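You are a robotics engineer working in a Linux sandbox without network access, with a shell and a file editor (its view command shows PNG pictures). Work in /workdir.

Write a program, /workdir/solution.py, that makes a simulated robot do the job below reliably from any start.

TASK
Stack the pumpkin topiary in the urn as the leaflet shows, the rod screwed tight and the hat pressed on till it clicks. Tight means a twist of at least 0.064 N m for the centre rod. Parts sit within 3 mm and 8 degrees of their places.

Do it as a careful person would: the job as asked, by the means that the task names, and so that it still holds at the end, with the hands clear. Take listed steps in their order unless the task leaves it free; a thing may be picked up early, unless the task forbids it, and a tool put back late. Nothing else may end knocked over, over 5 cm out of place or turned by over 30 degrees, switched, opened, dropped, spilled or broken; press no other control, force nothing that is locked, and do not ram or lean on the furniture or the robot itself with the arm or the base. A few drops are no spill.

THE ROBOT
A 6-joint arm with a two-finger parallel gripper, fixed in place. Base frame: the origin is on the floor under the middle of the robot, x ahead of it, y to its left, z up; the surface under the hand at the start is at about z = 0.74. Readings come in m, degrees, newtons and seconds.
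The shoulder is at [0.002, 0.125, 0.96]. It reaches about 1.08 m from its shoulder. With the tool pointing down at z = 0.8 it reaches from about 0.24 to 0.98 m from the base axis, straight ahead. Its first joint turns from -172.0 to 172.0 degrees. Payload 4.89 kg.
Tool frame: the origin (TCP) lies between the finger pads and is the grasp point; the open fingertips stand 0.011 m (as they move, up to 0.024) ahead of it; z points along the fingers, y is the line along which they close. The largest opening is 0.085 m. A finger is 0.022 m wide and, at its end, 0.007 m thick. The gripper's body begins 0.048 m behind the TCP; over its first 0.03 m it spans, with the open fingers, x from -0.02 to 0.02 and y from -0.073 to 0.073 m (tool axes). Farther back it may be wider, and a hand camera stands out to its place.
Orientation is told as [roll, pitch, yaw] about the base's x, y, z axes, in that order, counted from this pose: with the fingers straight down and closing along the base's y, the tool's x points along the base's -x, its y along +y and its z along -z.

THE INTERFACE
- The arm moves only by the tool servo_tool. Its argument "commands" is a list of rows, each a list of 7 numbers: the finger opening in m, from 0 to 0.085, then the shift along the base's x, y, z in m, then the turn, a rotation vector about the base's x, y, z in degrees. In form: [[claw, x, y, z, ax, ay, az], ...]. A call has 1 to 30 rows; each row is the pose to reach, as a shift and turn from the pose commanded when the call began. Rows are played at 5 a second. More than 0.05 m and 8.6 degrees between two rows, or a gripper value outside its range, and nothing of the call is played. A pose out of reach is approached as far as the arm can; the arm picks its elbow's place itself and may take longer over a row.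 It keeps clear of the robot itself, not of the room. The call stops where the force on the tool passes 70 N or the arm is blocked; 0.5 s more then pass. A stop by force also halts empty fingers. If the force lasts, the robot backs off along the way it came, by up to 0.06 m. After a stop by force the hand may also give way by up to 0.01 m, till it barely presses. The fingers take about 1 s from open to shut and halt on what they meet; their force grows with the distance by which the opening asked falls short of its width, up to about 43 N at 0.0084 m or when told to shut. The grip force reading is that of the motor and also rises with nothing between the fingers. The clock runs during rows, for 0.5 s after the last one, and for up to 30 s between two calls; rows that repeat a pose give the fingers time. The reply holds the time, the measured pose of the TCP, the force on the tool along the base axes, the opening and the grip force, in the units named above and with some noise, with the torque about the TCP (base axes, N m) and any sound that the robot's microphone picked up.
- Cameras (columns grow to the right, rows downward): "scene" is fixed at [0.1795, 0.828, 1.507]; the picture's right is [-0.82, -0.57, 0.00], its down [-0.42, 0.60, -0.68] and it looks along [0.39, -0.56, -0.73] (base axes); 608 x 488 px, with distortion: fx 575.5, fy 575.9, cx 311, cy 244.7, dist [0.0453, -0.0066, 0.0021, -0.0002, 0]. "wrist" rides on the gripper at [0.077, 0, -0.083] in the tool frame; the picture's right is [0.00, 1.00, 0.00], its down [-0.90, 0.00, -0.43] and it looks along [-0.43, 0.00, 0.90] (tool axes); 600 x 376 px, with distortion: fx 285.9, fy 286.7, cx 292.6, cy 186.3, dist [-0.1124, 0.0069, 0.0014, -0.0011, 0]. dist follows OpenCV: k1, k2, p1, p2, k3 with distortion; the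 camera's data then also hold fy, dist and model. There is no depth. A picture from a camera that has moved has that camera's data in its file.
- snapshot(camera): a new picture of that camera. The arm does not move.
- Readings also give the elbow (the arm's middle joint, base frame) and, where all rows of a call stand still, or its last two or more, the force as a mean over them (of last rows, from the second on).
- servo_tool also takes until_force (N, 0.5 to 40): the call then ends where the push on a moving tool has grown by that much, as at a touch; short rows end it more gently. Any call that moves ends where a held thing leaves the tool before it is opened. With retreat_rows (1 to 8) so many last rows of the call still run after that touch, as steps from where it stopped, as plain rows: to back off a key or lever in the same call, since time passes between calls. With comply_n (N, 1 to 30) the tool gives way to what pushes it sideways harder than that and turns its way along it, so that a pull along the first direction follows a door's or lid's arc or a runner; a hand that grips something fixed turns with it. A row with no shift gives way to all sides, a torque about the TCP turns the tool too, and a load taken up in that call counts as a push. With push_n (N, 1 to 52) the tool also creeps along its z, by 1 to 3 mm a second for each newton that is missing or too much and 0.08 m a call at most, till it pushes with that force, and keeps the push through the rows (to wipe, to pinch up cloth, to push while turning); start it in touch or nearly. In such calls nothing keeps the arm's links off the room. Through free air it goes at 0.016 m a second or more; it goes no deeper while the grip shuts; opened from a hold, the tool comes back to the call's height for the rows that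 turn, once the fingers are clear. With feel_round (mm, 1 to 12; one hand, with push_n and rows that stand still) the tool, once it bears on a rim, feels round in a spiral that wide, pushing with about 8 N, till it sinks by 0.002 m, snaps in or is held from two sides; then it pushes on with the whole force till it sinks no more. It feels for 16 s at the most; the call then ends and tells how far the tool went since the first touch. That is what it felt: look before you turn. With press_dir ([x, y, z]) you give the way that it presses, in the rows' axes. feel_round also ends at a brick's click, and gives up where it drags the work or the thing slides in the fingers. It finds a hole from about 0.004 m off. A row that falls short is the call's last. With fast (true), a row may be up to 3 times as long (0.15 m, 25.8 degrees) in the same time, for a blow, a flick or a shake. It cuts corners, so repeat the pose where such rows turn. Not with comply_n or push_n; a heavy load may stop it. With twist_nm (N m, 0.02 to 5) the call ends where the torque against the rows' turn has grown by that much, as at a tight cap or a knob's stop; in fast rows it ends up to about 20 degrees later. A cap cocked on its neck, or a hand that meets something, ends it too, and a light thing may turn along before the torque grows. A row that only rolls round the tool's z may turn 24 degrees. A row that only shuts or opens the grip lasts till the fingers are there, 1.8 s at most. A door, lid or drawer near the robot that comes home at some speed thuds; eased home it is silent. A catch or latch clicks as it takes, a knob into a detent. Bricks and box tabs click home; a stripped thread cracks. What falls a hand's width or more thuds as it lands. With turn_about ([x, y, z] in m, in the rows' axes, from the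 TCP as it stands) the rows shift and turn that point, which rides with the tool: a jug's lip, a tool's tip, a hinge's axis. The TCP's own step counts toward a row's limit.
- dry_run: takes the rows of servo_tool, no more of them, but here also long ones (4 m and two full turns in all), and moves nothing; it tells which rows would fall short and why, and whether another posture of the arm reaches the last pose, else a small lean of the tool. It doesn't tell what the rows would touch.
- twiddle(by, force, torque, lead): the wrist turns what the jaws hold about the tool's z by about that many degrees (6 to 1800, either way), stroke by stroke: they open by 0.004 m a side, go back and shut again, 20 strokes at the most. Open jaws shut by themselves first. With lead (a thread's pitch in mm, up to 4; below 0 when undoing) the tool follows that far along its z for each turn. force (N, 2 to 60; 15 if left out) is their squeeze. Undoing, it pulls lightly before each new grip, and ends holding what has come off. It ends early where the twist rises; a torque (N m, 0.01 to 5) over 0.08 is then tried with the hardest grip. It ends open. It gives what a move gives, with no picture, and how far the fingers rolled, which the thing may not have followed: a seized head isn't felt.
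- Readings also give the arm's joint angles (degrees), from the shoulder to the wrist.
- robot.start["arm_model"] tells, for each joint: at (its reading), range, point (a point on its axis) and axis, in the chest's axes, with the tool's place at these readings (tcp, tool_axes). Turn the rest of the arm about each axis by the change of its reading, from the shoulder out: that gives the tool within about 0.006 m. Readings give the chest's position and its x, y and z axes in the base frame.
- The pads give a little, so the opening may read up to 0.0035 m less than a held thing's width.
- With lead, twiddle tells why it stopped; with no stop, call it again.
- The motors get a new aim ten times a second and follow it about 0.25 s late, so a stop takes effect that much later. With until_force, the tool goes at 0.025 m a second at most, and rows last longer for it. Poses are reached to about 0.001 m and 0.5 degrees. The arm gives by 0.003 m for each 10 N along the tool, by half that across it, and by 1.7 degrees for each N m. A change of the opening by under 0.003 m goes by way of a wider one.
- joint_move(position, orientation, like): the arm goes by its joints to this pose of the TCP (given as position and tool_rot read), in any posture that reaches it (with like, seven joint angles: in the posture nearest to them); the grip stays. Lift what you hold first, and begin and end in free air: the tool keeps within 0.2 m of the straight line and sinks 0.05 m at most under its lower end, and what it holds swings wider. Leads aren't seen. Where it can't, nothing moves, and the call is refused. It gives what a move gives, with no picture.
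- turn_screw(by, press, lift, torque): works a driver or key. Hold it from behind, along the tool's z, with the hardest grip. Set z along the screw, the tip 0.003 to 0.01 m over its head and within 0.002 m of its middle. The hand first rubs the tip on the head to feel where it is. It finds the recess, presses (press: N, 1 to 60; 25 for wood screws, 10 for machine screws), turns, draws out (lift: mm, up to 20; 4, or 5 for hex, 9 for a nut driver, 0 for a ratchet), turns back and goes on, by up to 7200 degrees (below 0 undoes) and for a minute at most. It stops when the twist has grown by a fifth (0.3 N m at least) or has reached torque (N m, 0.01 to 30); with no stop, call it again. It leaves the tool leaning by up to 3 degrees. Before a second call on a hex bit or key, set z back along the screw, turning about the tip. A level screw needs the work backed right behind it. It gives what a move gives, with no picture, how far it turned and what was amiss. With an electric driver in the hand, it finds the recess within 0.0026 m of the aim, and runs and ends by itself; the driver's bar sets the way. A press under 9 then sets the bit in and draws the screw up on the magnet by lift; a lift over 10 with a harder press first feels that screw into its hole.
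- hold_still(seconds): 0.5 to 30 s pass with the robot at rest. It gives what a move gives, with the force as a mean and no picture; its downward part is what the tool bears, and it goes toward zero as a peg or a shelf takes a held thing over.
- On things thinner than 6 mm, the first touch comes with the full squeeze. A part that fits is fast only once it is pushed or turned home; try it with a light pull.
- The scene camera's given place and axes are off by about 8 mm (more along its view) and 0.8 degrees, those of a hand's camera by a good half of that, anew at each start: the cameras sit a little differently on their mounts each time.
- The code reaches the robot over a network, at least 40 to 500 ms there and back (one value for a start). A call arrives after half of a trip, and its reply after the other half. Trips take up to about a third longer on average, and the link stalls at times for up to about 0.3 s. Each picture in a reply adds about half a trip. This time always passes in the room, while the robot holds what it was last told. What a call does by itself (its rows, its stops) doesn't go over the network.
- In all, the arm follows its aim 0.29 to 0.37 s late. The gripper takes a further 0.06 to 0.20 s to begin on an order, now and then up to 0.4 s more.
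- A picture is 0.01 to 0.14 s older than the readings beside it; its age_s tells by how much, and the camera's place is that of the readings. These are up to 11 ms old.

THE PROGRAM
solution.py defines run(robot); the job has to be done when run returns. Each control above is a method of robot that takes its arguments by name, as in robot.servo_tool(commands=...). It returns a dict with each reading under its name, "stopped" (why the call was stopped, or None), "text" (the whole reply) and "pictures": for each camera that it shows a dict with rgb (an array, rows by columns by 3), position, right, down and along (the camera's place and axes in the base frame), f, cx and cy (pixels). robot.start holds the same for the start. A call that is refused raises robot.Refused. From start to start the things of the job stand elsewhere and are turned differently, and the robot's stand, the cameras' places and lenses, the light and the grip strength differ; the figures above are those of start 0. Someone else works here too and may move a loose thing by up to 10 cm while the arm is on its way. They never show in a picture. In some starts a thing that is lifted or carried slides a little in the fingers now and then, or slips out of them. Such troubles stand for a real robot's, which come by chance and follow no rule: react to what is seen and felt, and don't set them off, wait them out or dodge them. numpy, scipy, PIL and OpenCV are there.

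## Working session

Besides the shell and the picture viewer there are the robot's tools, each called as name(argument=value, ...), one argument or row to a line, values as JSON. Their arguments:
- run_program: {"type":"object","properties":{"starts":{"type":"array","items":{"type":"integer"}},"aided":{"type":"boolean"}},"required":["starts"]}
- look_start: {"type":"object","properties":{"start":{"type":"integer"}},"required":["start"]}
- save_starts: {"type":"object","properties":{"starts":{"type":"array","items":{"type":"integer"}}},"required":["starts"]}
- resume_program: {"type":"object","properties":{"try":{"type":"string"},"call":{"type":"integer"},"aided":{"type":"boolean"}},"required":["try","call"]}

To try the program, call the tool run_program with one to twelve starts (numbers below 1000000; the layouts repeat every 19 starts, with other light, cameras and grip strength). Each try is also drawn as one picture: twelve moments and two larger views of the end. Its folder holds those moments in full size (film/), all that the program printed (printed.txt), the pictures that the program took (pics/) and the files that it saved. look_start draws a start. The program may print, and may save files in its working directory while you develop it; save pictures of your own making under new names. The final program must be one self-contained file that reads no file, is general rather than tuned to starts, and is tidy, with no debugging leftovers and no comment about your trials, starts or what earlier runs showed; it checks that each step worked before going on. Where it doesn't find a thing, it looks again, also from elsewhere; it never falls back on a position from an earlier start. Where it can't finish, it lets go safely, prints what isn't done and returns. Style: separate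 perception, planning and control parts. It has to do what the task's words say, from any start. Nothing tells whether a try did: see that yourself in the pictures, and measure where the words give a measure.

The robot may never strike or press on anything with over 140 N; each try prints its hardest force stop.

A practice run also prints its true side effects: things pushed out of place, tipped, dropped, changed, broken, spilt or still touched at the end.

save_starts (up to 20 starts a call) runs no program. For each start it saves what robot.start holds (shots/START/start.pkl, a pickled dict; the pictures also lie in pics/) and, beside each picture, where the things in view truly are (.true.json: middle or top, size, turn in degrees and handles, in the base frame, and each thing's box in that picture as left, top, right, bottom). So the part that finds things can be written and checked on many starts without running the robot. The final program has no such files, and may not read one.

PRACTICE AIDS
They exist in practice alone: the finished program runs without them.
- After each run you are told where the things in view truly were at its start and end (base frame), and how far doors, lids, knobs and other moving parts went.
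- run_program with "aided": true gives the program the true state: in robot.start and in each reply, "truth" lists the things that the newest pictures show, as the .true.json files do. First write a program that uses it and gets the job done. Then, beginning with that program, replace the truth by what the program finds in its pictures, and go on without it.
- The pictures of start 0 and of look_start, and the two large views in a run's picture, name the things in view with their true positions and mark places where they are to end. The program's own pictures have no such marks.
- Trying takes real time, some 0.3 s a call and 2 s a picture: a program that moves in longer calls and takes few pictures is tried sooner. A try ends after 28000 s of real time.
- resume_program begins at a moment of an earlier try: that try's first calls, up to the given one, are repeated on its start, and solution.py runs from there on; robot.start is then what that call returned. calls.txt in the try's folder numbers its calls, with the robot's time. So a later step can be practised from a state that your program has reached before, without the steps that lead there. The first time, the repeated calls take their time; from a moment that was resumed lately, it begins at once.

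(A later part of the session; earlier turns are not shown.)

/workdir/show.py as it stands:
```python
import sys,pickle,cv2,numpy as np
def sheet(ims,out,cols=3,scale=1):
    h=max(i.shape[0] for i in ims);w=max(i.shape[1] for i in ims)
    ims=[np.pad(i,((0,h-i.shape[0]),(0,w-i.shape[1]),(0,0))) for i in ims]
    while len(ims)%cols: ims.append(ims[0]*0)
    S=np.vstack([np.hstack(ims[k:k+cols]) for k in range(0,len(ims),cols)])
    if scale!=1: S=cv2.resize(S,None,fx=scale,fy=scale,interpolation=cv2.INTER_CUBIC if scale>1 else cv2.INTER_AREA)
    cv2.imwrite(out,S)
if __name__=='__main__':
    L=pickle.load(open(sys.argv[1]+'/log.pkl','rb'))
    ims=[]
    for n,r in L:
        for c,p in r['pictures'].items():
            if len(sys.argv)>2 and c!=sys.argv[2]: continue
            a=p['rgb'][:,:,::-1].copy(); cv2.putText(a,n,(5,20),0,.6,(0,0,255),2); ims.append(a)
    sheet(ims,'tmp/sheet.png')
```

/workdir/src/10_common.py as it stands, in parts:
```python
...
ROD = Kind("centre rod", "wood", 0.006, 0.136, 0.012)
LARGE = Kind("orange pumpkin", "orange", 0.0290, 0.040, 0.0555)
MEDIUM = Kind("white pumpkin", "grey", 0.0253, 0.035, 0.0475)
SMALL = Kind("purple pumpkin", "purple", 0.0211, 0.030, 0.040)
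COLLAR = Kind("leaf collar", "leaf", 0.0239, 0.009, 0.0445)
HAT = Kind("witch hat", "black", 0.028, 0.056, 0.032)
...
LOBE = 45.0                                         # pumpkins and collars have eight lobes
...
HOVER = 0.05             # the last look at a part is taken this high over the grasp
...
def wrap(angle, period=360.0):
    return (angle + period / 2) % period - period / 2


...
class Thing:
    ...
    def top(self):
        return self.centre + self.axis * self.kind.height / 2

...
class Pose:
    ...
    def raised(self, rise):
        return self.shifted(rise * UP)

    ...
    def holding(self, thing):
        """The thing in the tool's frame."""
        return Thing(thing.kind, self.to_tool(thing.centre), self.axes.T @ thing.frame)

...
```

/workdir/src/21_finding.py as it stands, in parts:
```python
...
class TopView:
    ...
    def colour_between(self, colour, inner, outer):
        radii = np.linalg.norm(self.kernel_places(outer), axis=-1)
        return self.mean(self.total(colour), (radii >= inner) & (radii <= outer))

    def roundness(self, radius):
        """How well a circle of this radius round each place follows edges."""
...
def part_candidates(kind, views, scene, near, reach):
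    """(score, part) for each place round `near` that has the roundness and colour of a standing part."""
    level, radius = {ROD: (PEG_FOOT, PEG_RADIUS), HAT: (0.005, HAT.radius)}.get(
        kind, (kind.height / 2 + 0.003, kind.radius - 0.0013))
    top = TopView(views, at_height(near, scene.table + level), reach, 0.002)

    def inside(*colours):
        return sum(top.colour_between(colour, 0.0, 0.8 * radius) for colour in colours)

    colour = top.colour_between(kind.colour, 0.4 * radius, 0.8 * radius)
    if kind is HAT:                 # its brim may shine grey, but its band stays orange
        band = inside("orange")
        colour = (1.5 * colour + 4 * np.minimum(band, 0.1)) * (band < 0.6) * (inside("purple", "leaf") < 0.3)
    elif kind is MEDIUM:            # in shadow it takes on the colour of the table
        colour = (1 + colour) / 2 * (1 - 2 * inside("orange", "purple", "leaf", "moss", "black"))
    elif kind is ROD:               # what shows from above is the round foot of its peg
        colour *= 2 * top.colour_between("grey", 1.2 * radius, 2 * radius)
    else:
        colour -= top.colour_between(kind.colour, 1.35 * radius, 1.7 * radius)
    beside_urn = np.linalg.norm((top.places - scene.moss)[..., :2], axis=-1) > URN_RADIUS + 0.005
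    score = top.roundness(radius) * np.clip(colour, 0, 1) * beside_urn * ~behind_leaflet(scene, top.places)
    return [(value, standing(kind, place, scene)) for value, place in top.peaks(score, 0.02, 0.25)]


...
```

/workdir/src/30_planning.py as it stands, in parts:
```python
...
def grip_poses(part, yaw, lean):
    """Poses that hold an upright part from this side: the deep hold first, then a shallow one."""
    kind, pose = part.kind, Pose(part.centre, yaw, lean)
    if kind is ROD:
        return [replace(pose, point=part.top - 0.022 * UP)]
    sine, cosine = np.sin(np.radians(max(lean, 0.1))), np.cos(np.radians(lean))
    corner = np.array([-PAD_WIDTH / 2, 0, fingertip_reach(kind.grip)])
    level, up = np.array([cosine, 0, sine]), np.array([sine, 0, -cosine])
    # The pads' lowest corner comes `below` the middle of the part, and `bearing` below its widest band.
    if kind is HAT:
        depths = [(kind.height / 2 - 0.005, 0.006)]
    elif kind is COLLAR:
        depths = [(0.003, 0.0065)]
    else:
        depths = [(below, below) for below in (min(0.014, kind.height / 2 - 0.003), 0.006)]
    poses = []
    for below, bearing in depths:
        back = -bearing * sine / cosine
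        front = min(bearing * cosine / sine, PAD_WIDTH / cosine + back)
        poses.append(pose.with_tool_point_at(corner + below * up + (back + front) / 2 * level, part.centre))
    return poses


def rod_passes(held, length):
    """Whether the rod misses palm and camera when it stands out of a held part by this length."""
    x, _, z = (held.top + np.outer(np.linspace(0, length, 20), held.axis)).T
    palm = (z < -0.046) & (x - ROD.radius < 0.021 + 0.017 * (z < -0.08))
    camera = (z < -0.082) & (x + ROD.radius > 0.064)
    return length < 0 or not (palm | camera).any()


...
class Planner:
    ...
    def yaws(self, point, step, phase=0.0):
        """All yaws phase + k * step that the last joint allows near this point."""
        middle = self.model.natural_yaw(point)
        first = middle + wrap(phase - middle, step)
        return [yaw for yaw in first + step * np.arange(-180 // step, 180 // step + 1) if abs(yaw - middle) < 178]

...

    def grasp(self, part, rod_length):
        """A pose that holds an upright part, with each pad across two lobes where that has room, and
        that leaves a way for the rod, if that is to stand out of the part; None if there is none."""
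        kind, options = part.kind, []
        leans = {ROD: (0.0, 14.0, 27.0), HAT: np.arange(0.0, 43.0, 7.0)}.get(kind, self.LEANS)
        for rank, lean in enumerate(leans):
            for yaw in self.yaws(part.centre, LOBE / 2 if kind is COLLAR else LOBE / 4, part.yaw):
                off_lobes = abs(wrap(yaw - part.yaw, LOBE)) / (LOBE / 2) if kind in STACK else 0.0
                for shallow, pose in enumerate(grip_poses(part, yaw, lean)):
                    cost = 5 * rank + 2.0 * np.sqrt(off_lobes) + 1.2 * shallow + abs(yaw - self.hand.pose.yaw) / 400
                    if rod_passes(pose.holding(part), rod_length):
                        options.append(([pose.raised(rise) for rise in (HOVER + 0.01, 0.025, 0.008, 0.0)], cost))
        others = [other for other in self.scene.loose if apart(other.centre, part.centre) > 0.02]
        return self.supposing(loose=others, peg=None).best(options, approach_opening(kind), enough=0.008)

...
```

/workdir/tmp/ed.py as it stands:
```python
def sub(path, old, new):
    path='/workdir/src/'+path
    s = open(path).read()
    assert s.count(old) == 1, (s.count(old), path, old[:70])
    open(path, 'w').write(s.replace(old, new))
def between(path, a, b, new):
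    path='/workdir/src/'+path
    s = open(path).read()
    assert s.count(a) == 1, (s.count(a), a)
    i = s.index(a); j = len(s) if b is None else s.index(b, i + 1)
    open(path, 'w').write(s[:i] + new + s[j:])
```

```bash
cd /workdir; cat src/40_control.py
```

```text
# =============================================================================
# 4. Control
# =============================================================================


class Hand:
    """Moves the tool, and keeps the newest readings and what the fingers hold."""

    ROW_SHIFT, ROW_TURN, ROWS_PER_CALL = 0.035, 7.0, 30

    def __init__(self, robot, model):
        self.robot, self.model = robot, model
        self.reading = robot.start
        self.opening = FULL_OPEN      # what the fingers are told
        self.held = None              # the part between them, in the tool's frame
        self.heard = ""

    @property
    def pose(self):
        point = np.array(self.reading["position"], float)
        roll, lean, yaw = self.reading["tool_rot"]
        expected = self.model.natural_yaw(point) - self.reading["joint angles"][-1]
        return Pose(point, expected + wrap(yaw - expected), lean, roll)

    @property
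    def width(self):
        return float(self.reading["grip_width"])

    @property
    def gap(self):
        """The width between the fingers during the next move."""
        return self.opening if self.held is None else self.held.kind.grip

    @property
    def carried(self):
        """The held part in the base frame."""
        return self.pose.carrying(self.held)

    def grips(self, kind):
        return -0.007 < self.width - kind.grip < 0.005 and self.width > 0.006

    def note(self, reply):
        self.reading = reply
        self.heard += f" {reply.get('heard') or ''}"
        if self.held is not None and ("left the tool" in (reply["stopped"] or "") or not self.grips(self.held.kind)):
            name, self.held = self.held.kind.name, None
            raise Trouble(f"the {name} slipped out of the fingers")
        return reply

    def rows(self, poses):
        start, rows, last = self.pose, [], np.zeros(3)
        for pose in poses:
            turn = rotation_vector(pose.axes @ start.axes.T)
            last = min((turn, turn - 360 * unit(turn)), key=lambda way: np.linalg.norm(way - last))
            rows.append([self.opening, *(pose.point - start.point), *last])
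        return np.array(rows).tolist()

    def play(self, poses, **options):
        """Go through these poses, a row for each; returns why that stopped early, or None."""
        for chunk in np.array_split(np.arange(len(poses)), -(-len(poses) // self.ROWS_PER_CALL)):
            stopped = self.note(self.robot.servo_tool(commands=self.rows([poses[k] for k in chunk]), **options))["stopped"]
            if stopped:
                return stopped
        return None

    def rehearse(self, route):
        """For each leg of a route: whether the robot would get through it."""
        for stretch in (1, 1.5, 2, 3, 5, 9):
            legs = [a.steps_to(b, 0.04 * stretch, 12.0 * stretch) for a, b in zip([self.pose] + route, route)]
            if sum(map(len, legs)) <= self.ROWS_PER_CALL:
                break
        leg_of_row = [k for k, leg in enumerate(legs) for _ in leg]
        reached = np.ones(len(route), bool)
        try:
            text = self.robot.dry_run(commands=self.rows(sum(legs, [])))["text"]
        except self.robot.Refused:
            return ~reached
        short = re.search(r"would fall short: rows? ([\d, ]+)", text)
        if short:
            reached[[leg_of_row[int(row) - 1] for row in re.findall(r"\d+", short.group(1))]] = False
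        return reached

    def follow(self, route):
        """Go through free air along these way points, and come to rest."""
        poses = [pose for a, b in zip([self.pose] + route, route)
                 for pose in a.steps_to(b, self.ROW_SHIFT, self.ROW_TURN)]
        stopped = self.play(poses + poses[-1:])
        if stopped:
            raise Trouble(f"a move was stopped: {stopped}")
        if np.linalg.norm(self.pose.point - route[-1].point) > 0.008:
            raise Trouble("the arm did not get to where it was sent")

    def line_up(self, in_tool, place, rises):
        """Bring a point that rides with the tool over a place in stages; going down takes up the play."""
        for rise in rises:
            self.follow([self.pose.with_tool_point_at(in_tool, place + rise * UP)])

    def feel_along(self, shift, force, row):
        """Go straight by this shift, `row` at a time; True if something was touched on the way."""
        return self.play(self.pose.steps_to(self.pose.shifted(shift), row, 3.0), until_force=force) is not None

    def load(self):
        """Force and torque on the tool, at rest."""
        reply = self.note(self.robot.hold_still(seconds=0.5))
        return np.array(reply.get("mean force", reply["force"]), float), np.array(reply["wrist_torque"], float)

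    def give_way(self, pivot, may_turn):
        """Yield a little to a push from the side and to a twist about `pivot`; False if there is neither."""
        force, torque = self.load()
        push, twist = at_height(force, 0.0), at_height(torque - np.cross(pivot - self.pose.point, force), 0.0)
        pushed, twisted = np.linalg.norm(push) > 0.7, may_turn and np.linalg.norm(twist) > 0.05
        if pushed or twisted:
            pose = self.pose.turned(rotation(1.2 * twisted * unit(twist)), pivot)
            self.play([pose.shifted(pushed * (0.0004 * unit(push) + 0.00015 * push))] * 2)
        return pushed or twisted

    def set_opening(self, opening):
        self.held, self.opening = None, float(np.clip(opening, 0.0, FULL_OPEN))
        self.play([self.pose] * 3)

    def take(self, part):
        """Shut the fingers on a part; the pads bring it to their middle."""
        self.set_opening(0.0)
        if not self.grips(part.kind):
            raise Trouble(f"the fingers shut to {1000 * self.width:.0f} mm, which does not suit the {part.kind.name}")
        held = self.pose.holding(part)
        self.held = held.moved(np.array([0.0, -held.centre[1], 0.0]))

    def twiddle(self, by, torque):
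        """Turn what is between the fingers; returns whether the twist rose to `torque`."""
        self.held = None
        reply = self.note(self.robot.twiddle(by=by, force=15, torque=torque, lead=np.sign(by) * THREAD_PITCH_MM))
        self.opening = min(FULL_OPEN, self.width)
        return "rose to the torque" in (reply["stopped"] or "")
```

```bash
cd /workdir; cat src/50_job.py
```

```text
# =============================================================================
# 5. The job
# =============================================================================

TIGHT_TORQUE = 0.10          # N m asked of the wrist; the job needs 0.064
TOUCH_FORCE = 4.0
SEAT_TOLERANCE = 0.004       # a part that is stopped this near to its seat is on it
ATTEMPTS = 6
PECKS = 16                   # tries to get a part over the end of the rod or the stud
# Views of the moss that settle the hand camera's mount: (yaw, lean, place in the picture).
CALIBRATION_VIEWS = ((0, 27, (0.0, 0.0)), (90, 0, (0.4, -0.1)), (140, 35, (-0.4, -0.2)),
                     (-70, 0, (-0.4, -0.1)), (-140, 35, (0.4, -0.2)))
# Places to look down on, as (beyond, to the left of) the urn; the first three show the usual work place.
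SEARCH_PLACES = ((-0.03, -0.2), (-0.03, 0.0), (-0.03, 0.2), (-0.1, 0.42), (-0.25, 0.2), (-0.25, -0.2), (-0.1, -0.42))


class Job:
    """Builds the topiary, checking each step."""

    def __init__(self, robot):
        self.model = ArmModel(robot.start)
        self.hand = Hand(robot, self.model)
        self.eyes = Eyes(robot, self.hand)
        self.scene = Scene()
        self.planner = Planner(self.model, self.scene, self.hand)
        self.taken_from = None        # the held part as it stood before it was picked up
        self.rod_is_tight = False

    def build(self):
        self.persist(self.survey)
        while self.scene.wanted:
            self.persist(self.add_next_part)
            if not self.rod_is_tight:
                self.persist(self.tighten_rod)
        self.stand_back()

    def persist(self, step):
        """Do a step, trying again after trouble; every other time a held part is put back first."""
        for attempt in range(ATTEMPTS):
            try:
                return step()
            except Trouble as trouble:
                print(f"Trying again: {trouble}.")
                self.get_clear(put_back=attempt % 2 == 1)
        raise Trouble(f"no success in {ATTEMPTS} attempts")

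    # ---- Moving and looking ----

    def go(self, goal):
        self.hand.follow(self.planner.path(goal))

    def view_from(self, pose):
        if pose is None:
            raise Trouble("no place to look from can be reached")
        self.go(pose)
        return self.eyes.hand_view()

    def views_from(self, poses):
        """A view from each of the poses that can be reached."""
        return [self.view_from(pose) for pose in poses if pose is not None]

    def search_pose(self, beyond, left):
        bearing = azimuth(self.scene.moss)
        place = self.scene.moss + beyond * heading(bearing) + left * heading(bearing + 90)
        return self.planner.high_view(place, -25 * np.sign(left))

    def find_urn(self, view):
        """The moss in the urn, roughly; looks with the hand camera if the scene camera does not show it."""
        level = self.scene.table + MOSS_HEIGHT
        for bearing in (0, 40, 80, -40, -80, None):
            moss = find_moss([view], view.aim(level))
            if moss is not None:
                return moss.centre
            if bearing is not None:
                view = self.view_from(self.planner.high_view(0.6 * heading(bearing)))
        raise Trouble("the urn is not to be seen")

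    def survey(self):
        """Find all things from high up, then calibrate the hand camera on the moss and measure them."""
        scene, eyes = self.scene, self.eyes
        overviews = [eyes.overview()]
        scene.moss = self.find_urn(overviews[0])
        views = self.views_from(self.search_pose(*place) for place in SEARCH_PLACES[:3])
        overviews.append(eyes.overview())
        moss = find_moss(views, scene.moss, 0.15)
        if moss is None:
            raise Trouble("the hand camera does not show the urn")
        scene.moss = calibrate(views, moss.centre, 0.001).thing.centre
        eyes.mount = views[0].mount
        update_furnishings(scene, views, overviews)
        update_parts(scene, views, scene.moss, 0.45)

        middle = self.model.natural_yaw(scene.moss)
        close = self.views_from(self.planner.close_view(scene.moss, 0.21, middle + turn, lean, aside)
                                for turn, lean, aside in CALIBRATION_VIEWS)
        moss = calibrate(views + close, scene.moss, 0.003)
        if len(close) < 3 or moss.support < 0.8:
            raise Trouble("the views of the urn do not agree")
        eyes.mount = views[0].mount
        scene.moss = moss.thing.centre
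        scene.table = scene.moss[2] - MOSS_HEIGHT
        scene.urn_yaw = measure_urn_yaw(scene, close)
        update_furnishings(scene, views + close, overviews)
        update_parts(scene, views + close, scene.moss, 0.45)

    # ---- Fetching a part ----

    def locate(self, kind):
        """A loose part of this kind, measured from close by; looks from elsewhere till one is found."""
        scene, places = self.scene, list(SEARCH_PLACES)
        for _ in range(20):
            known = [part for part in scene.loose if part.kind is kind]
            if known:
                expected = min(known, key=lambda part: apart(part.centre, scene.moss))
                for part in update_parts(scene, self.close_views(expected), expected.centre, 0.15):
                    if part.kind is kind and apart(part.centre, expected.centre) < 0.02:
                        return part
                self.forget(expected)
                if not any(part.kind is kind for part in scene.loose):
                    self.look_over(self.planner.high_view(expected.centre))
            elif places:
                self.look_over(self.search_pose(*places.pop(0)))
        raise Trouble(f"the {kind.name} is not to be seen")

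    def look_over(self, pose):
        for view in self.views_from([pose]):
            update_parts(self.scene, [view], view.aim(self.scene.table), 0.4)

    def close_views(self, part):
        grasp = self.planner.grasp(part, self.rod_above())
        yaw = self.hand.pose.yaw if grasp is None else grasp.yaw
        if part.kind is ROD:
            across = yaw - 90 * np.sign(yaw - self.model.natural_yaw(part.centre) + 1e-6)
            return [self.view_from(self.planner.close_view(part.centre, 0.22, each, 0.0)) for each in (across, yaw)]
        return [self.view_from(self.planner.close_view(part.centre, 0.2, yaw))]

    def forget(self, part):
        self.scene.loose = [other for other in self.scene.loose if apart(other.centre, part.centre) > 0.02]

    def rod_above(self):
        """How far the rod will stand out of the next part."""
        return self.scene.place(0).top[2] - self.scene.place(self.scene.mounted).top[2] - 1e-6

    def fetch(self, kind):
        """Pick up a part of this kind in a hold that suits its place."""
        self.hand.opening = FULL_OPEN
        part = self.locate(kind)
        grasp = self.planner.grasp(part, self.rod_above())
        if grasp is None:
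            self.pick(part, self.planner.grasp(part, -1.0))
            self.put_down(self.planner.free_place(kind))
            raise Trouble(f"the {kind.name} had to be moved to get the right hold on it")
        self.pick(part, grasp)

    def pick(self, part, grasp):
        hand, kind = self.hand, part.kind
        if grasp is None:
            raise Trouble(f"the fingers cannot get at the {kind.name}")
        hand.opening = approach_opening(kind)
        check = confirm(part, [self.view_from(grasp.raised(HOVER))], 0.003)
        if check.support < 0.45 or apart(check.thing.centre, part.centre) > 0.004:
            raise Trouble(f"the {kind.name} is no longer where it was")
        if kind is not ROD:
            part, grasp = check.thing, grasp.shifted(check.thing.centre - part.centre)
        hand.feel_along(grasp.raised(0.01).point - hand.pose.point, 2 * TOUCH_FORCE, 0.005)
        if hand.pose.point[2] < grasp.point[2] + 0.013:
            hand.feel_along(grasp.point - hand.pose.point, TOUCH_FORCE, 0.003)
        if hand.pose.point[2] > grasp.point[2] + 0.003:
            raise Trouble(f"the fingers met something on their way down to the {kind.name}")
        hand.take(part)
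        self.taken_from = part
        self.forget(part)
        if kind is ROD:
            self.scene.peg = part.foot
        hand.follow([hand.pose.raised(HOVER + 0.01)])

    def check_hold(self, view):
        """Measure the held part anew; returns whether it sits in the fingers as was thought."""
        hand, expected = self.hand, self.hand.carried
        found = measure_held(expected, view)
        if found.support < 0.55:
            raise Trouble(f"the {expected.kind.name} does not sit in the fingers as it should")
        part = revised_hold(expected, found.thing)
        hand.held = hand.pose.holding(part)
        return np.linalg.norm(rotation_vector(part.frame @ expected.frame.T)) < 2.5

    # ---- Setting it on its place ----

    def add_next_part(self):
        scene, hand = self.scene, self.hand
        kind = scene.wanted[0]
        if hand.held is None:
            self.fetch(kind)
        self.carry_to_urn()
        self.line_up_over_urn()
        if kind is ROD:
            self.feel_for_foot()
            self.slide_on(self.mouth(), self.mouth()[2] - THREAD_LENGTH)
        else:
            self.slide_on(self.mouth(), scene.place(scene.mounted).foot[2])
            if kind is HAT:
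                self.press_hat_home()
            self.let_go_and_rise()
            if not self.is_on_stack():
                raise Trouble(f"the {kind.name} is not to be seen on its place")
        scene.mounted += 1

    def mouth(self):
        """The end of the stud or of the rod, which the next part goes over."""
        return self.scene.place(0).top if self.scene.mounted else self.scene.moss + STUD_HEIGHT * UP

    def setting_pose(self):
        """The pose that holds the part upright with its foot at the mouth."""
        place = self.scene.place(self.scene.mounted)
        travel = self.mouth()[2] - place.foot[2]
        pose = self.planner.setting_pose(place, travel + 0.03)
        if pose is None:
            raise Trouble(f"there is no room to set the {place.kind.name} on its place")
        return pose.raised(travel)

    def carry_to_urn(self):
        """Look at the urn past the held part, and measure both."""
        scene, pose = self.scene, self.setting_pose()
        for distance, turn in ((0.3, 0), (0.38, 45), (0.38, -45)):
            view = self.view_from(self.planner.close_view(scene.moss, distance, pose.yaw + turn, pose.lean, (0.0, -0.3)))
            moss = measure_moss(view, scene.moss)
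            if moss is not None:
                moved = apart(moss, scene.moss)
                scene.moss = moss if moved > 0.002 else (moss + scene.moss) / 2
                if moved > 0.01:
                    scene.urn_yaw = measure_urn_yaw(scene, [view])
                self.check_hold(view)
                return
        raise Trouble("the urn is not to be seen where it was")

    def line_up_over_urn(self):
        for _ in range(3):
            if self.check_hold(self.view_from(self.setting_pose().raised(0.02))):
                return

    def feel_for_foot(self):
        """Touch the moss with the held rod, which tells how far its foot stands out of the fingers."""
        hand, moss = self.hand, self.scene.moss
        hand.line_up(hand.held.foot, moss + 0.016 * heading(hand.pose.yaw + 90), (0.03,))
        if not (hand.feel_along(-0.022 * UP, TOUCH_FORCE, 0.004) or hand.feel_along(-0.018 * UP, TOUCH_FORCE, 0.0015)):
            raise Trouble("the moss is not felt under the rod")
        hand.held = hand.pose.holding(hand.carried.moved((moss[2] - hand.carried.foot[2]) * UP))
        hand.follow([hand.pose.raised(STUD_HEIGHT + 0.01)])

    def find_mouth(self, mouth):
        """Get the held part's foot over the end of a pin; where it lands on that end, try beside it."""
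        hand, misses = self.hand, []
        catch = 0.0011 if hand.held.kind is ROD else 0.0022
        hand.line_up(hand.held.foot, mouth, (0.012, 0.007))
        for _ in range(PECKS):
            hand.line_up(hand.held.foot, mouth + next_aim(misses, catch), (0.0035,))
            for _ in range(3):
                hand.feel_along((mouth[2] - 0.005 - hand.carried.foot[2]) * UP, TOUCH_FORCE, 0.0015)
                if hand.carried.foot[2] < mouth[2] - 0.0035:
                    return
                misses.append(hand.carried.foot - mouth)
                if not hand.give_way(hand.carried.foot, may_turn=False):
                    break
            hand.follow([hand.pose.raised(0.005)])
        raise Trouble(f"the {hand.held.kind.name} does not go over the end of its pin")

    def slide_on(self, mouth, seat):
        """Lower the held part over the end of a pin until its foot bears on something at the height `seat`."""
        hand = self.hand
        kind, hand.heard = hand.held.kind, ""
        tolerance = 0.003 if kind is ROD else SEAT_TOLERANCE
        self.find_mouth(mouth)
        for _ in range(12):
            left = hand.carried.foot[2] - seat
            touched = (left > 0.012 and hand.feel_along((0.008 - left) * UP, TOUCH_FORCE, 0.005)
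                       or hand.feel_along((seat - tolerance - 0.002 - hand.carried.foot[2]) * UP, TOUCH_FORCE, 0.0015))
            above = hand.carried.foot[2] - seat
            if touched and abs(above) < tolerance:
                return
            if above < 0:
                raise Trouble(f"the {kind.name} found nothing to sit on")
            hand.give_way(hand.carried.centre if kind in STACK else hand.carried.foot, may_turn=kind is not ROD)
        raise Trouble(f"the {kind.name} sticks before it is on its place")

    def press_hat_home(self):
        hand = self.hand
        for force in (8, 14, 22, 32):
            if re.search("snap|click", hand.heard):
                return
            hand.feel_along(-(0.004 + 0.0003 * force) * UP, force, 0.001)
        if not re.search("snap|click", hand.heard):
            raise Trouble("the hat does not click")

    def let_go_and_rise(self):
        hand = self.hand
        hand.set_opening(approach_opening(hand.held.kind))
        hand.follow([replace(hand.pose, point=at_height(hand.pose.point, self.scene.place(0).top[2] + 0.075))])

    def is_on_stack(self):
        """Whether the next part shows in its place, from where the hand is or else from straight above."""
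        scene = self.scene
        over_urn = apart(self.hand.pose.point, scene.moss) < URN_RADIUS
        if over_urn and shows_on_stack(self.eyes.hand_view(), scene):
            return True
        pose = self.planner.close_view(scene.place(0).top, 0.17, self.hand.pose.yaw)
        return shows_on_stack(self.view_from(pose), scene)

    def tighten_rod(self):
        """Screw the rod down till the twist rises, and see that it has then sunk to the moss."""
        scene, hand = self.scene, self.hand
        rod = scene.place(0)
        grasp = replace(hand.pose, point=rod.top - 0.022 * UP, lean=0.0, roll=0.0)
        hand.set_opening(ROD.grip + 0.008)
        turns = stops = 0
        while stops < 2:
            if turns > 12:
                raise Trouble("the rod turns on without getting tight")
            hand.follow([grasp.raised(max(THREAD_LENGTH - turns * THREAD_PITCH_MM / 1000, 0.0))])
            stops = stops + 1 if hand.twiddle(360, TIGHT_TORQUE) else 0
            turns += 1
        hand.set_opening(approach_opening(ROD))
        if not rod_is_down(self.eyes.hand_view(), scene):
            raise Trouble("the rod is not down on the moss")
        self.rod_is_tight = True
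        hand.follow([hand.pose.raised(0.06)])

    # ---- Letting go ----

    def put_down(self, place):
        """Set the held part down at a place, by touch; the rod goes on its peg."""
        hand = self.hand
        pose = self.planner.supposing(peg=None).setting_pose(place, HOVER)
        if pose is None:
            raise Trouble(f"there is no room to put the {place.kind.name} down")
        self.go(pose.raised(HOVER))
        if place.kind is ROD:
            self.slide_on(place.foot + (PEG_TOP - PEG_FOOT) * UP, place.foot[2])
        else:
            hand.line_up(hand.held.foot, place.foot, (0.025,))
            if not hand.feel_along(-0.032 * UP, TOUCH_FORCE, 0.003):
                raise Trouble(f"nothing was felt under the {place.kind.name}")
        hand.set_opening(approach_opening(place.kind))
        self.scene.loose.append(place)
        hand.follow([hand.pose.raised(HOVER)])

    def get_clear(self, put_back):
        """After trouble: rise clear of the work, and perhaps put back what the fingers hold."""
        hand = self.hand
        try:
            if hand.held is None:
                hand.set_opening(max(hand.width, hand.opening) + 0.012)
            lowest = hand.pose.point - 0.03 * UP if hand.held is None else hand.carried.foot
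            at_urn = self.scene.moss is not None and apart(lowest, self.scene.moss) < URN_RADIUS
            clear = self.scene.place(0).top[2] + 0.025 if at_urn and self.scene.mounted else self.scene.table + 0.1
            if lowest[2] < clear:
                hand.feel_along((clear - lowest[2]) * UP, 2 * TOUCH_FORCE, 0.005)
            if put_back and hand.held is not None:
                self.put_down(self.taken_from)
        except Trouble as trouble:
            print(f"While getting clear: {trouble}.")

    def stand_back(self):
        self.hand.opening = FULL_OPEN
        self.go(replace(self.hand.pose, point=self.planner.hub + 0.04 * UP))

    def not_done(self):
        steps = [f"the {kind.name} is not on its place" for kind in self.scene.wanted]
        return steps + ["the rod is not screwed tight"] * (not self.rod_is_tight)


def run(robot):
    job = Job(robot)
    try:
        job.build()
        print("Done: the rod is tight, all parts are stacked on it, and the hat has clicked.")
    except (Trouble, robot.Refused) as trouble:
        job.get_clear(put_back=True)
        print(f"Stopped: {trouble}. Not done: {'; '.join(job.not_done()) or 'standing back'}.")
```

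```bash
cd /workdir; sed -n 1,95p src/30_planning.py; cat dev_spy.py; cat tmp/ed.py; cat lab.py; cat tmp/v8.py; cat tmp/sum.py; cat lg.sh; ls runs | tail -50
```

```text
# =============================================================================
# 3. Planning
# =============================================================================


class ArmModel:
    """Kinematics of the arm in the posture it starts in: elbow up, wrist over the tool."""

    JOINT_MARGIN = 4.0
    LEAST_ELBOW_BEND = 14.0

    def __init__(self, start):
        model = start["arm_model"]
        chest, turn = np.array(start["chest position"]), np.array(start["chest axes"]).T
        self.moving = [i for i, (low, high) in enumerate(model["range"]) if high > low]
        self.home = np.array(model["at"], float)[self.moving]
        self.points = np.array(model["point"], float)[self.moving] @ turn.T + chest
        self.axes = unit(np.array(model["axis"], float)[self.moving] @ turn.T)
        self.tcp = turn @ np.array(model["tcp"]) + chest
        self.tool = turn @ Rotation.from_matrix(np.array(model["tool_axes"]).T).as_matrix()
        self.low, self.high = (np.array(model["range"], float)[self.moving]
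                               + [self.JOINT_MARGIN, -self.JOINT_MARGIN]).T
        self.low[2] = self.LEAST_ELBOW_BEND
        self.home_yaw = azimuth(-self.tool[:, 0])

    def forward(self, joints):
        """For rows of joint angles: joint points, joint axes, TCP and tool axes."""
        count = len(joints)
        turn, shift = np.tile(np.eye(3), (count, 1, 1)), np.zeros((count, 3))
        points, axes = [], []
        for i, (point, axis) in enumerate(zip(self.points, self.axes)):
            points.append(turn @ point + shift)
            axes.append(turn @ axis)
            turn = turn @ rotation(np.outer(joints[:, i] - self.home[i], axis))
            shift = points[-1] - turn @ point
        return np.stack(points, 1), np.stack(axes, 1), turn @ self.tcp + shift, turn @ self.tool

    def natural_yaw(self, point):
        """The yaw at which the last joint is in the middle of its range."""
        return self.home_yaw + self.home[5] + self.swing(point)

    def swing(self, point):
        pivot = self.points[0]
        return azimuth(point - pivot) - azimuth(self.tcp - pivot)

    def inverse(self, poses):
        """Joint angles for each pose, and whether the arm gets there within its limits."""
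        goal = np.array([pose.point for pose in poses])
        goal_axes = np.array([pose.axes for pose in poses])
        joints = np.tile(self.home, (len(poses), 1))
        joints[:, 0] += [self.swing(pose.point) for pose in poses]
        joints[:, 5] = [self.natural_yaw(pose.point) - pose.yaw for pose in poses]
        for _ in range(25):
            points, axes, tcp, tool = self.forward(joints)
            twist = np.radians(rotation_vector(goal_axes @ tool.transpose(0, 2, 1)))
            error = np.hstack([goal - tcp, 0.3 * twist])
            miss = np.linalg.norm(error, axis=1)
            if miss.max() < 2e-4:
                break
            jacobian = np.concatenate([np.cross(axes, tcp[:, None] - points), 0.3 * axes], 2)
            normal = jacobian @ jacobian.transpose(0, 2, 1) + 1e-5 * np.eye(6)
            step = np.degrees(np.linalg.solve(normal, jacobian @ error[..., None])[..., 0])
            joints += step * np.minimum(1, 20 / (np.abs(step).max(1, keepdims=True) + 1e-9))
            joints[:, 2] = np.maximum(joints[:, 2], self.low[2] / 2)
        within = ((joints >= self.low) & (joints <= self.high)).all(1)
        return joints, within & (miss < 1e-3) & (np.abs(joints[:, 4] - 90) < 70)

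    def link_spheres(self, joints):
        """Spheres (x, y, z, radius) round the forearm and the wrist, for rows of joint angles."""
        points, axes, _, tool = self.forward(joints)
        elbow, first, second, flange = points[:, 2], points[:, 3], points[:, 4], points[:, 5]
        out = -tool[:, :, 2]
        centre = flange + out * np.sum((second - flange) * out, 1, keepdims=True)
        links = [(elbow, first, 9), (first, second + 0.02 * unit(second - first), 5),
                 (second - 0.02 * unit(centre - second), centre, 4), (centre + 0.02 * out, flange, 4)]
        places = np.concatenate([np.linspace(a, b, count, axis=1) for a, b, count in links], 1)
        return np.concatenate([places, np.full(places.shape[:2] + (1,), 0.055)], 2)


def part_spheres(part):
    """Spheres over a part, in whatever frame the part is given in."""
    kind = part.kind
    if kind is ROD:
        thick = kind.radius
        own = np.linspace(-UP, UP, 12) * (kind.height / 2 - thick)
    else:
        thick = 0.003 if kind is HAT else kind.height / 2
        own = circle(kind.radius - thick, thick - kind.height / 2, 12)[0]
    return np.c_[part.to_base(own), np.full(len(own), thick)]


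class Obstacles:
    """Distances to all that stands on the table; most of it is taken as upright cylinders."""


import pickle,builtins,traceback,inspect,time as _time
_LOG=[]
def log(*a): _LOG.append(' '.join(str(x) for x in a))
def print(*a): builtins.print(*a); log('PRINT',*a)
KINDS={'large':LARGE,'medium':MEDIUM,'small':SMALL,'leaf ':COLLAR,'centre':ROD,'witch':HAT}
SKIP=('time_s','position','tool_rot','force','wrist_torque','grip_width','finger_force','joint angles','elbow','chest position','chest axes',"joints allow a turn about the tool's z of",'mean force','text','stopped','truth','pictures')
_SKIPF=('f','where','note','play','follow','go','view_from','views_from','<listcomp>','<genexpr>','hand_view','overview','persist','build','run','_run','wrapped','add_next_part','keep')
def where():
    fr=inspect.currentframe(); out=[]
    while fr is not None and fr.f_code.co_name!='build':
        if fr.f_code.co_name not in _SKIPF: out.append(fr.f_code.co_name)
        fr=fr.f_back
    return '.'.join(out[::-1][-2:]) if fr is not None else 'end'
class Spy:
    def __init__(s,robot): s.r=robot; s.start=robot.start; s.Refused=robot.Refused; s.log=[]; s.last=robot.start; s.truth=robot.start.get('truth') or []; s.n=0; s.dry=0; s.job=None; s.keep(robot.start)
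    def keep(s,r):
        for c,p in r.get('pictures',{}).items():
            p=dict(p); p['rgb']=cv2.imencode('.png',p['rgb'])[1]; j=s.job
            s.log.append(dict(tag=where(),cam=c,pic=p,truth=r.get('truth'),reading={k:v for k,v in s.last.items() if k not in('pictures','truth','text')},
              mount=None if j is None else j.eyes.mount.copy(),moss=None if j is None else j.scene.moss,mounted=0 if j is None else j.scene.mounted,
              held=None if j is None or j.hand.held is None else (j.hand.held.kind.name,j.hand.held.centre,j.hand.held.frame)))
    def __getattr__(s,n):
        def f(**kw):
            r=getattr(s.r,n)(**kw); s.n+=1
            if n=='snapshot': s.keep(r); s.truth=r.get('truth') or []; log('  #',s.n,'PIC',len(s.log)-1,kw['camera'],where())
            elif n!='dry_run':
                s.last=r; h=s.job.hand.held
                foot='' if h is None else 'foot %.4f'%Pose(np.array(r['position']),*r['tool_rot'][::-1]).to_base(h.foot)[2]
                log('  .',s.n,where(),r['time_s'],r['position'],r['tool_rot'],'F',r.get('mean force',r['force']),'T',r['wrist_torque'],'g',r['grip_width'],r['finger_force'],foot,'dry%d'%s.dry if s.dry else '',(r['stopped'] or '').replace('the force on the tool changed by as much as was asked','TOUCH')[:90].split(';')[0],{k:v for k,v in r.items() if k not in SKIP and not k.startswith('stopped')} or ''); s.dry=0
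            else: s.dry+=1
            return r
        return f
    def save(s): pickle.dump(s.log,open('log.pkl','wb')); open('log.txt','w').write('\n'.join(_LOG)+'\n')
def _err(thing):
    T=[t for t in SPY.truth if (thing.kind is MOSS and 'urn' in t['name']) or any(t['name'].startswith(k) and v is thing.kind for k,v in KINDS.items())]
    if not T: return ''
    t=min(T,key=lambda t:np.linalg.norm(t['centre']-thing.centre)); d=(thing.centre-t['centre'])*1e3
    return 'err %s truetilt %s yawerr %.1f'%(d.round(1),t['tilt'],wrap(thing.yaw-t['yaw'],45))
def _watch(name):
    fn=globals()[name]
    def wrapped(*a,**k):
        r=fn(*a,**k)
        if name=='confirm' and inspect.currentframe().f_back.f_code.co_name!='pick': return r
        if isinstance(r,Measurement): log('M',name,r.thing.kind.name,r.thing.centre.round(4),'tilt %.1f sup %.2f vis %.2f'%(r.thing.tilt,r.support,r.visible),'moved',((r.thing.centre-getattr(a[0],'centre',r.thing.centre))*1e3).round(1),_err(r.thing))
        elif name=='update_parts': log('M',name,[(p.kind.name[:6],p.centre[:2].round(3).tolist()) for p in r],'known',len(a[0].loose))
        elif name=='measure_moss': log('M moss',r,'' if r is None else ((r-a[1])*1e3).round(1),'' if r is None else _err(Thing(MOSS,r)))
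        elif name=='update_furnishings': s=a[0]; log('M furn',None if s.leaflet is None else (s.leaflet.centre.round(3),round(s.leaflet.yaw)),[(t.centre[:2].round(3),round(t.yaw)) for t in s.trays],s.cloth_distance is not None)
        else: log('M',name,r)
        return r
    globals()[name]=wrapped
for _n in ('confirm','measure_held','rod_is_down','measure_moss','update_parts','calibrate','update_furnishings','measure_urn_yaw','shows_on_stack'): _watch(_n)
_run=run; _init=Job.__init__
def _init2(self,robot): _init(self,robot); robot.job=self
Job.__init__=_init2
def run(robot):
    global SPY
    SPY=Spy(robot); t0=_time.process_time()
    try: _run(SPY)
    except Exception: log(traceback.format_exc()); raise
    finally: log('CPU',_time.process_time()-t0); SPY.save()
def sub(path, old, new):
    path='/workdir/src/'+path
    s = open(path).read()
    assert s.count(old) == 1, (s.count(old), path, old[:70])
    open(path, 'w').write(s.replace(old, new))
def between(path, a, b, new):
    path='/workdir/src/'+path
    s = open(path).read()
    assert s.count(a) == 1, (s.count(a), a)
    i = s.index(a); j = len(s) if b is None else s.index(b, i + 1)
    open(path, 'w').write(s[:i] + new + s[j:])
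exec(open('/workdir/src/10_common.py').read())
exec(open('/workdir/src/20_perception.py').read())
import os,sys,time
if os.path.exists('/workdir/src/21_finding.py'): exec(open('/workdir/src/21_finding.py').read())
from ds import *
RUNS=['008_start0']+[f'009_start{k}' for k in range(1,7)]+[f'012_start{k}' for k in (7,8,9,10,20,21)]
KINDS={'large':LARGE,'medium':MEDIUM,'small':SMALL,'leaf ':COLLAR,'centre':ROD,'witch':HAT}
def kind_of(t): return next((v for k,v in KINDS.items() if t['name'].startswith(k)),None)
def truth_part(t):
    c=np.array(t['centre'],float); k=kind_of(t)
    if not t['tilt']: c[2]=(np.mean(t['foot_top_z']) if t['foot_top_z'][0]>.75 else t['foot_top_z'][0]+k.height/2)
    return Thing(k,c,rotation(UP*t['yaw']))
def shot(k):
    s=pickle.load(open(f'/workdir/shots/{k}/start.pkl','rb'))
    import json
    T=json.load(open(glob.glob(f'/workdir/shots/{k}/**/*scene*.true.json',recursive=True)[0]))
    return s,(T if isinstance(T,list) else T['things'])
MOUNTS=pickle.load(open('/workdir/tmp/mounts.pkl','rb'))
def pose_of(e):
    r=e['reading']; return Pose(np.array(r['position']),r['tool_rot'][2],r['tool_rot'][1],r['tool_rot'][0])
def view_of(e,mount=np.zeros(6)):
    if e['cam']!='wrist': return View(e['pic'])
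    return View(e['pic'],mount,[pose_of(e).to_base(h) for h in finger_hulls(e['reading']['grip_width'])])
def tile(v,thing,size=260,zoom=.72):
    own,_=lines_of(thing,v); px=v.project(thing.to_base(own)); c=(px.max(0)+px.min(0))/2; sc=size/2/(np.ptp(px,axis=0).max()*zoom)
    a=v.rgb[...,::-1].copy(); a[...,2]+=50*(1-v.clear)
    im=cv2.warpAffine(a.clip(0,255).astype(np.uint8),np.array([[sc,0,size/2-sc*c[0]],[0,sc,size/2-sc*c[1]]]),(size,size),flags=cv2.INTER_CUBIC)
    for q in (px-c)*sc+size/2: cv2.circle(im,tuple(q.round().astype(int).tolist()),1,(255,255,0),-1)
    return im
def put(im,s,y=14): cv2.putText(im,s,(3,y),0,.45,(0,255,255),1); return im
np.set_printoptions(precision=4,suppress=True,linewidth=170)
exec(open('lab.py').read())
for run,xy in (('024_start0',(.401,.508)),('020_start9',(.465,-.775))):
    L=load(run); ims=[]
    S=L[2:12]; mt=[e for e in L if e['moss'] is not None][-1]['mount']
    sc=Scene(moss=[e for e in L if e['moss'] is not None][-1]['moss'])
    update_furnishings(sc,[view_of(x,mt) for x in S if x['cam']=='wrist'],[view_of(x) for x in S if x['cam']=='scene'])
    for i in (range(len(L)-12,len(L)) if '024' in run else range(19,30)):
        e=L[i]
        if e['cam']!='wrist': continue
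        v=view_of(e,mt); p=standing(HAT,np.array([*xy,0]),sc); s=in_sight(p,v)
        if s<.5: continue
        c=[(k.name[:5],round(a,2),round(confirm(b,[v],.005).support,2)) for k in set(KIT) for a,b in part_candidates(k,[v],sc,v.aim(.74),.4) if apart(b.centre,p.centre)<.03]
        print(run,i,round(s,2),v.position.round(2),c,round(confirm(p,[v],.005).support,2))
        ims.append(put(tile(v,p,200,1.0),str(i)))
    cv2.imwrite(f'tmp/v8_{run[:3]}.png',np.hstack((ims+[ims[0]*0]*7)[:7]))
cv2.imwrite('tmp/v8.png',np.vstack([cv2.imread('tmp/v8_024.png'),cv2.imread('tmp/v8_020.png')]))
import re,glob,sys,numpy as np
for f in sorted(sum([glob.glob(f'runs/{p}*/log.txt') for p in sys.argv[1:]],[])):
    L=open(f).read().splitlines(); pecks=[]; n=0; sup={}; fmax=0; dry=0; notes=[]
    for i,l in enumerate(L):
        if 'find_mouth.feel_along' in l: n+=1
        if 'slide_on.feel_along' in l and n: pecks.append(n); n=0
        m=re.match(r'M (confirm|measure_held|calibrate) .*sup ([\d.]+)',l)
        if m: sup.setdefault(m[1],[]).append(float(m[2]))
        m=re.search(r' F \[(.*?)\]',l)
        if m: fmax=max(fmax,np.linalg.norm([float(x) for x in m[1].split(',')]))
        m=re.search(r'dry(\d+)',l)
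        if m: dry=max(dry,int(m[1]))
        if 'pick.feel_along' in l and 'TOUCH' in l: notes.append('picktouch#'+l.split()[1])
        if 'slide_on.give_way' in l or ('give_way.load' in l and 'slide_on' in L[i-1]): notes.append('stick#'+l.split()[1])
        if 'heard' in l and 'snap' not in l: notes.append(l.split()[1]+re.search(r"'heard': ('.*?')",l)[1])
        if l.startswith('M shows_on_stack False'): notes.append('notshown')
    print(f[5:-8],'pecks',pecks,'minsup',{k[:4]:sorted(v)[:2] if k=='confirm' else min(v) for k,v in sup.items() if k!='calibrate'},'F%.1f'%fmax,'dry',dry,L[-1][:7],notes)
#!/bin/bash
# lg.sh run pattern before after
grep -m${5:-1} -B$3 -A$4 -- "$2" runs/$1/log.txt | sed 's/  */ /g; s/, /,/g; s/stopped in row/row/' | cut -c1-${W:-190}
012_start9
013_start0
014_start1
014_start10
014_start11
014_start12
014_start13
014_start14
014_start2
014_start20
014_start4
014_start5
014_start7
014_start9
015_start20
016_start15
016_start16
017_start20
018_start11
018_start17
018_start18
018_start22
018_start23
018_start24
018_start25
018_start26
018_start3
018_start5
018_start6
018_start8
019_start27
019_start28
019_start29
019_start30
019_start31
019_start32
019_start33
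019_start34
019_start35
019_start36
019_start37
019_start38
020_start11
020_start5
020_start9
021_start5
021_start9
022_start0
023_start0
024_start0
```

```bash
cd /workdir; python3 tmp/v8.py 2>&1 | tail -20; cat ds.py
```

```text
024_start0 75 1.0 [0.4  0.51 0.96] [('centr', 0.63, 1.0), ('white', 0.48, 0.3)] 0.78
024_start0 76 1.0 [0.33 0.46 1.17] [('centr', 0.63, 0.31), ('witch', 0.72, 0.85)] 0.85
024_start0 77 1.0 [0.4  0.51 0.96] [('centr', 0.63, 0.99), ('white', 0.5, 0.29)] 0.78
024_start0 78 1.0 [0.33 0.46 1.17] [('centr', 0.57, 0.36), ('witch', 0.75, 0.86)] 0.86
024_start0 79 1.0 [0.4  0.51 0.96] [('centr', 0.67, 1.0), ('white', 0.48, 0.27)] 0.78
024_start0 80 1.0 [0.33 0.46 1.17] [('centr', 0.6, 0.43), ('witch', 0.73, 0.88)] 0.88
024_start0 81 1.0 [0.4  0.51 0.96] [('centr', 0.66, 1.0), ('white', 0.48, 0.29)] 0.77
024_start0 82 1.0 [0.33 0.46 1.17] [('centr', 0.59, 0.38), ('witch', 0.72, 0.83)] 0.82
024_start0 83 1.0 [0.4  0.51 0.96] [('centr', 0.65, 0.99), ('white', 0.51, 0.33)] 0.78
024_start0 84 1.0 [0.33 0.46 1.17] [('centr', 0.55, 0.37), ('witch', 0.78, 0.83)] 0.85
020_start9 20 1.0 [ 0.35 -0.51  1.17] [('witch', 0.86, 0.92)] 0.92
020_start9 21 1.0 [ 0.46 -0.78  0.97] [('centr', 0.65, 0.99), ('white', 0.37, 0.35), ('witch', 0.56, 0.79)] 0.8
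020_start9 22 1.0 [ 0.46 -0.62  1.17] [('witch', 0.94, 0.85)] 0.87
020_start9 23 1.0 [ 0.46 -0.78  0.97] [('centr', 0.72, 0.86), ('white', 0.37, 0.3), ('witch', 0.53, 0.77)] 0.75
020_start9 24 1.0 [ 0.46 -0.62  1.17] [('witch', 0.94, 0.85)] 0.85
020_start9 25 1.0 [ 0.46 -0.78  0.97] [('centr', 0.65, 0.93), ('white', 0.36, 0.32), ('witch', 0.54, 0.77)] 0.78
020_start9 26 1.0 [ 0.46 -0.62  1.17] [('witch', 0.93, 0.87)] 0.86
020_start9 27 1.0 [ 0.47 -0.78  0.97] [('centr', 0.72, 0.96), ('white', 0.38, 0.3), ('witch', 0.52, 0.78)] 0.76
020_start9 28 1.0 [ 0.46 -0.62  1.17] [('witch', 0.95, 0.86)] 0.83
020_start9 29 1.0 [ 0.46 -0.78  0.97] [('centr', 0.65, 0.98), ('white', 0.37, 0.29), ('witch', 0.54, 0.78)] 0.78
import pickle,cv2,numpy as np,glob
from show import sheet
def load(run):
    L=pickle.load(open(f'/workdir/runs/{run}/log.pkl','rb'))
    for e in L:
        if 'pic' in e: e['pic']['rgb']=cv2.imdecode(e['pic']['rgb'],1)
    return L
def bgr(e,label=True):
    a=e['pic']['rgb'][:,:,::-1].copy()
    if label: cv2.putText(a,e['tag'],(5,20),0,.6,(0,0,255),2)
    return a
```

View /workdir/tmp/v8.png

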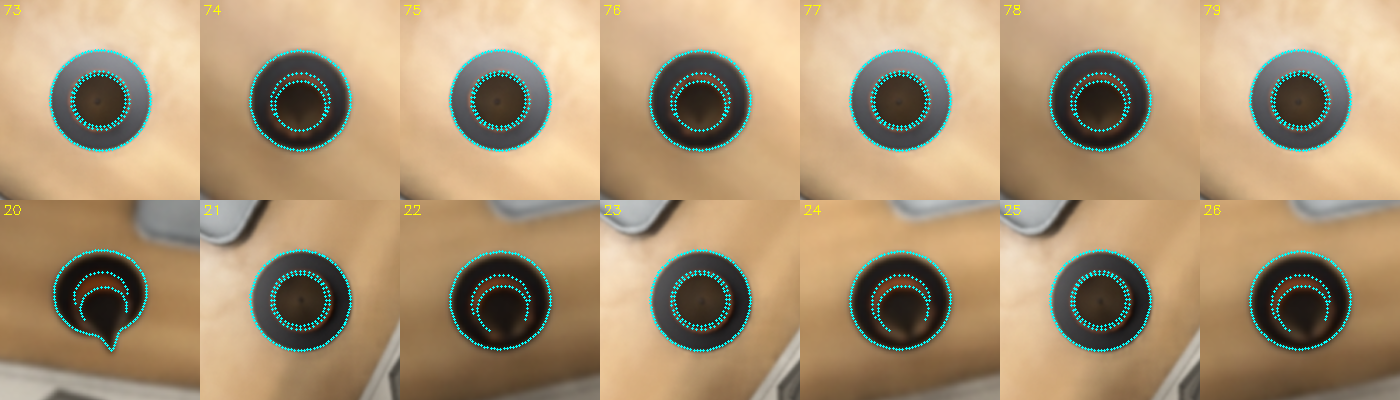

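```bash
cd /workdir; cp -r src tmp/src_v2; cat > tmp/e20.py <<'EOF'
exec(open('/workdir/tmp/ed.py').read())
sub('10_common.py','0.0290, 0.040, 0.0555)','0.0290, 0.040, 0.056)')
sub('10_common.py','0.0253, 0.035, 0.0475)','0.0253, 0.035, 0.0486)')
sub('10_common.py','0.0211, 0.030, 0.040)','0.0211, 0.030, 0.0407)')
sub('10_common.py','0.0239, 0.009, 0.0445)','0.0239, 0.009, 0.0435)')
sub('30_planning.py','depths = [(0.003, 0.0065)]','depths = [(0.0037, 0.004)]')
between('30_planning.py','    def grasp(self, part, rod_length):','        others = [other',
'''    def grasp(self, part, rod_length):
        """A pose that holds an upright part and leaves a way for the rod, if that is to stand out of the
        part; None if there is none. A collar is safest with each pad square on a leaf."""
        kind, options = part.kind, []
        leans = {ROD: (0.0, 14.0, 27.0), HAT: np.arange(0.0, 43.0, 7.0)}.get(kind, self.LEANS)
        for rank, lean in enumerate(leans):
            for yaw in self.yaws(part.centre, LOBE / 2 if kind is COLLAR else LOBE / 4, part.yaw):
                between_leaves = kind is COLLAR and abs(wrap(yaw - part.yaw, LOBE)) < LOBE / 4
                for shallow, pose in enumerate(grip_poses(part, yaw, lean)):
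                    cost = 5 * rank + 25 * between_leaves + 1.2 * shallow + abs(yaw - self.hand.pose.yaw) / 400
                    if rod_passes(pose.holding(part), rod_length):
                        options.append(([pose.raised(rise) for rise in (HOVER + 0.01, 0.025, 0.008, 0.0)], cost))
''')
sub('21_finding.py','''    elif kind is ROD:               # what shows from above is the round foot of its peg
        colour *= 2 * top.colour_between("grey", 1.2 * radius, 2 * radius)
''','''    elif kind is ROD:               # what shows from above is the round foot of its peg, without a brim
        colour *= 2 * top.colour_between("grey", 1.2 * radius, 2 * radius) * (top.roundness(HAT.radius) < 0.5)
''')
EOF
python3 tmp/e20.py; python3 tmp/v8.py | tail -22 | cut -c1-150; ls tmp/*.py | tr '\n' ' '
```

```text
024_start0 73 1.0 [0.4  0.51 0.96] [('white', 0.5, 0.26), ('centr', 0.59, 0.64)] 0.78
024_start0 74 1.0 [0.33 0.46 1.17] [('centr', 0.33, 0.43), ('witch', 0.74, 0.89)] 0.89
024_start0 75 1.0 [0.4  0.51 0.96] [('white', 0.48, 0.3), ('centr', 0.55, 0.69)] 0.78
024_start0 76 1.0 [0.33 0.46 1.17] [('centr', 0.28, 0.41), ('witch', 0.72, 0.85)] 0.85
024_start0 77 1.0 [0.4  0.51 0.96] [('white', 0.5, 0.29), ('centr', 0.54, 0.62)] 0.78
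024_start0 78 1.0 [0.33 0.46 1.17] [('centr', 0.28, 0.48), ('witch', 0.75, 0.86)] 0.86
024_start0 79 1.0 [0.4  0.51 0.96] [('white', 0.48, 0.27), ('centr', 0.59, 1.0)] 0.78
024_start0 80 1.0 [0.33 0.46 1.17] [('centr', 0.31, 0.43), ('witch', 0.73, 0.88)] 0.88
024_start0 81 1.0 [0.4  0.51 0.96] [('white', 0.48, 0.29), ('centr', 0.59, 0.69)] 0.77
024_start0 82 1.0 [0.33 0.46 1.17] [('centr', 0.32, 0.38), ('witch', 0.72, 0.83)] 0.82
024_start0 83 1.0 [0.4  0.51 0.96] [('white', 0.51, 0.33), ('centr', 0.56, 0.67)] 0.78
024_start0 84 1.0 [0.33 0.46 1.17] [('centr', 0.3, 0.35), ('witch', 0.78, 0.83)] 0.85
020_start9 20 1.0 [ 0.35 -0.51  1.17] [('witch', 0.86, 0.92)] 0.92
020_start9 21 1.0 [ 0.46 -0.78  0.97] [('white', 0.37, 0.35), ('centr', 0.56, 0.99), ('witch', 0.56, 0.79)] 0.8
020_start9 22 1.0 [ 0.46 -0.62  1.17] [('witch', 0.94, 0.85)] 0.87
020_start9 23 1.0 [ 0.46 -0.78  0.97] [('white', 0.37, 0.3), ('centr', 0.57, 0.88), ('witch', 0.53, 0.77)] 0.75
020_start9 24 1.0 [ 0.46 -0.62  1.17] [('witch', 0.94, 0.85)] 0.85
020_start9 25 1.0 [ 0.46 -0.78  0.97] [('white', 0.36, 0.32), ('centr', 0.55, 0.65), ('witch', 0.54, 0.77)] 0.78
020_start9 26 1.0 [ 0.46 -0.62  1.17] [('witch', 0.93, 0.87)] 0.86
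020_start9 27 1.0 [ 0.47 -0.78  0.97] [('white', 0.38, 0.3), ('centr', 0.55, 0.57), ('witch', 0.52, 0.78)] 0.76
020_start9 28 1.0 [ 0.46 -0.62  1.17] [('witch', 0.95, 0.86)] 0.83
020_start9 29 1.0 [ 0.46 -0.78  0.97] [('white', 0.37, 0.29), ('centr', 0.56, 0.97), ('witch', 0.54, 0.78)] 0.78
tmp/10_common_v1.py tmp/30_planning_v1.py tmp/30_planning_v1b.py tmp/40_control_v1.py tmp/c1.py tmp/cl.py tmp/col.py tmp/e20.py tmp/ed.py tmp/geo.py tmp/lf.py tmp/s1.py tmp/s2.py tmp/s3.py tmp/st.py tmp/sum.py tmp/t1.py tmp/t2.py tmp/t2s.py tmp/t3.py tmp/t4.py tmp/t5.py tmp/v1.py tmp/v2.py tmp/v3.py tmp/v4.py tmp/v5.py tmp/v6.py tmp/v7.py tmp/v8.py tmp/view0.py 
```

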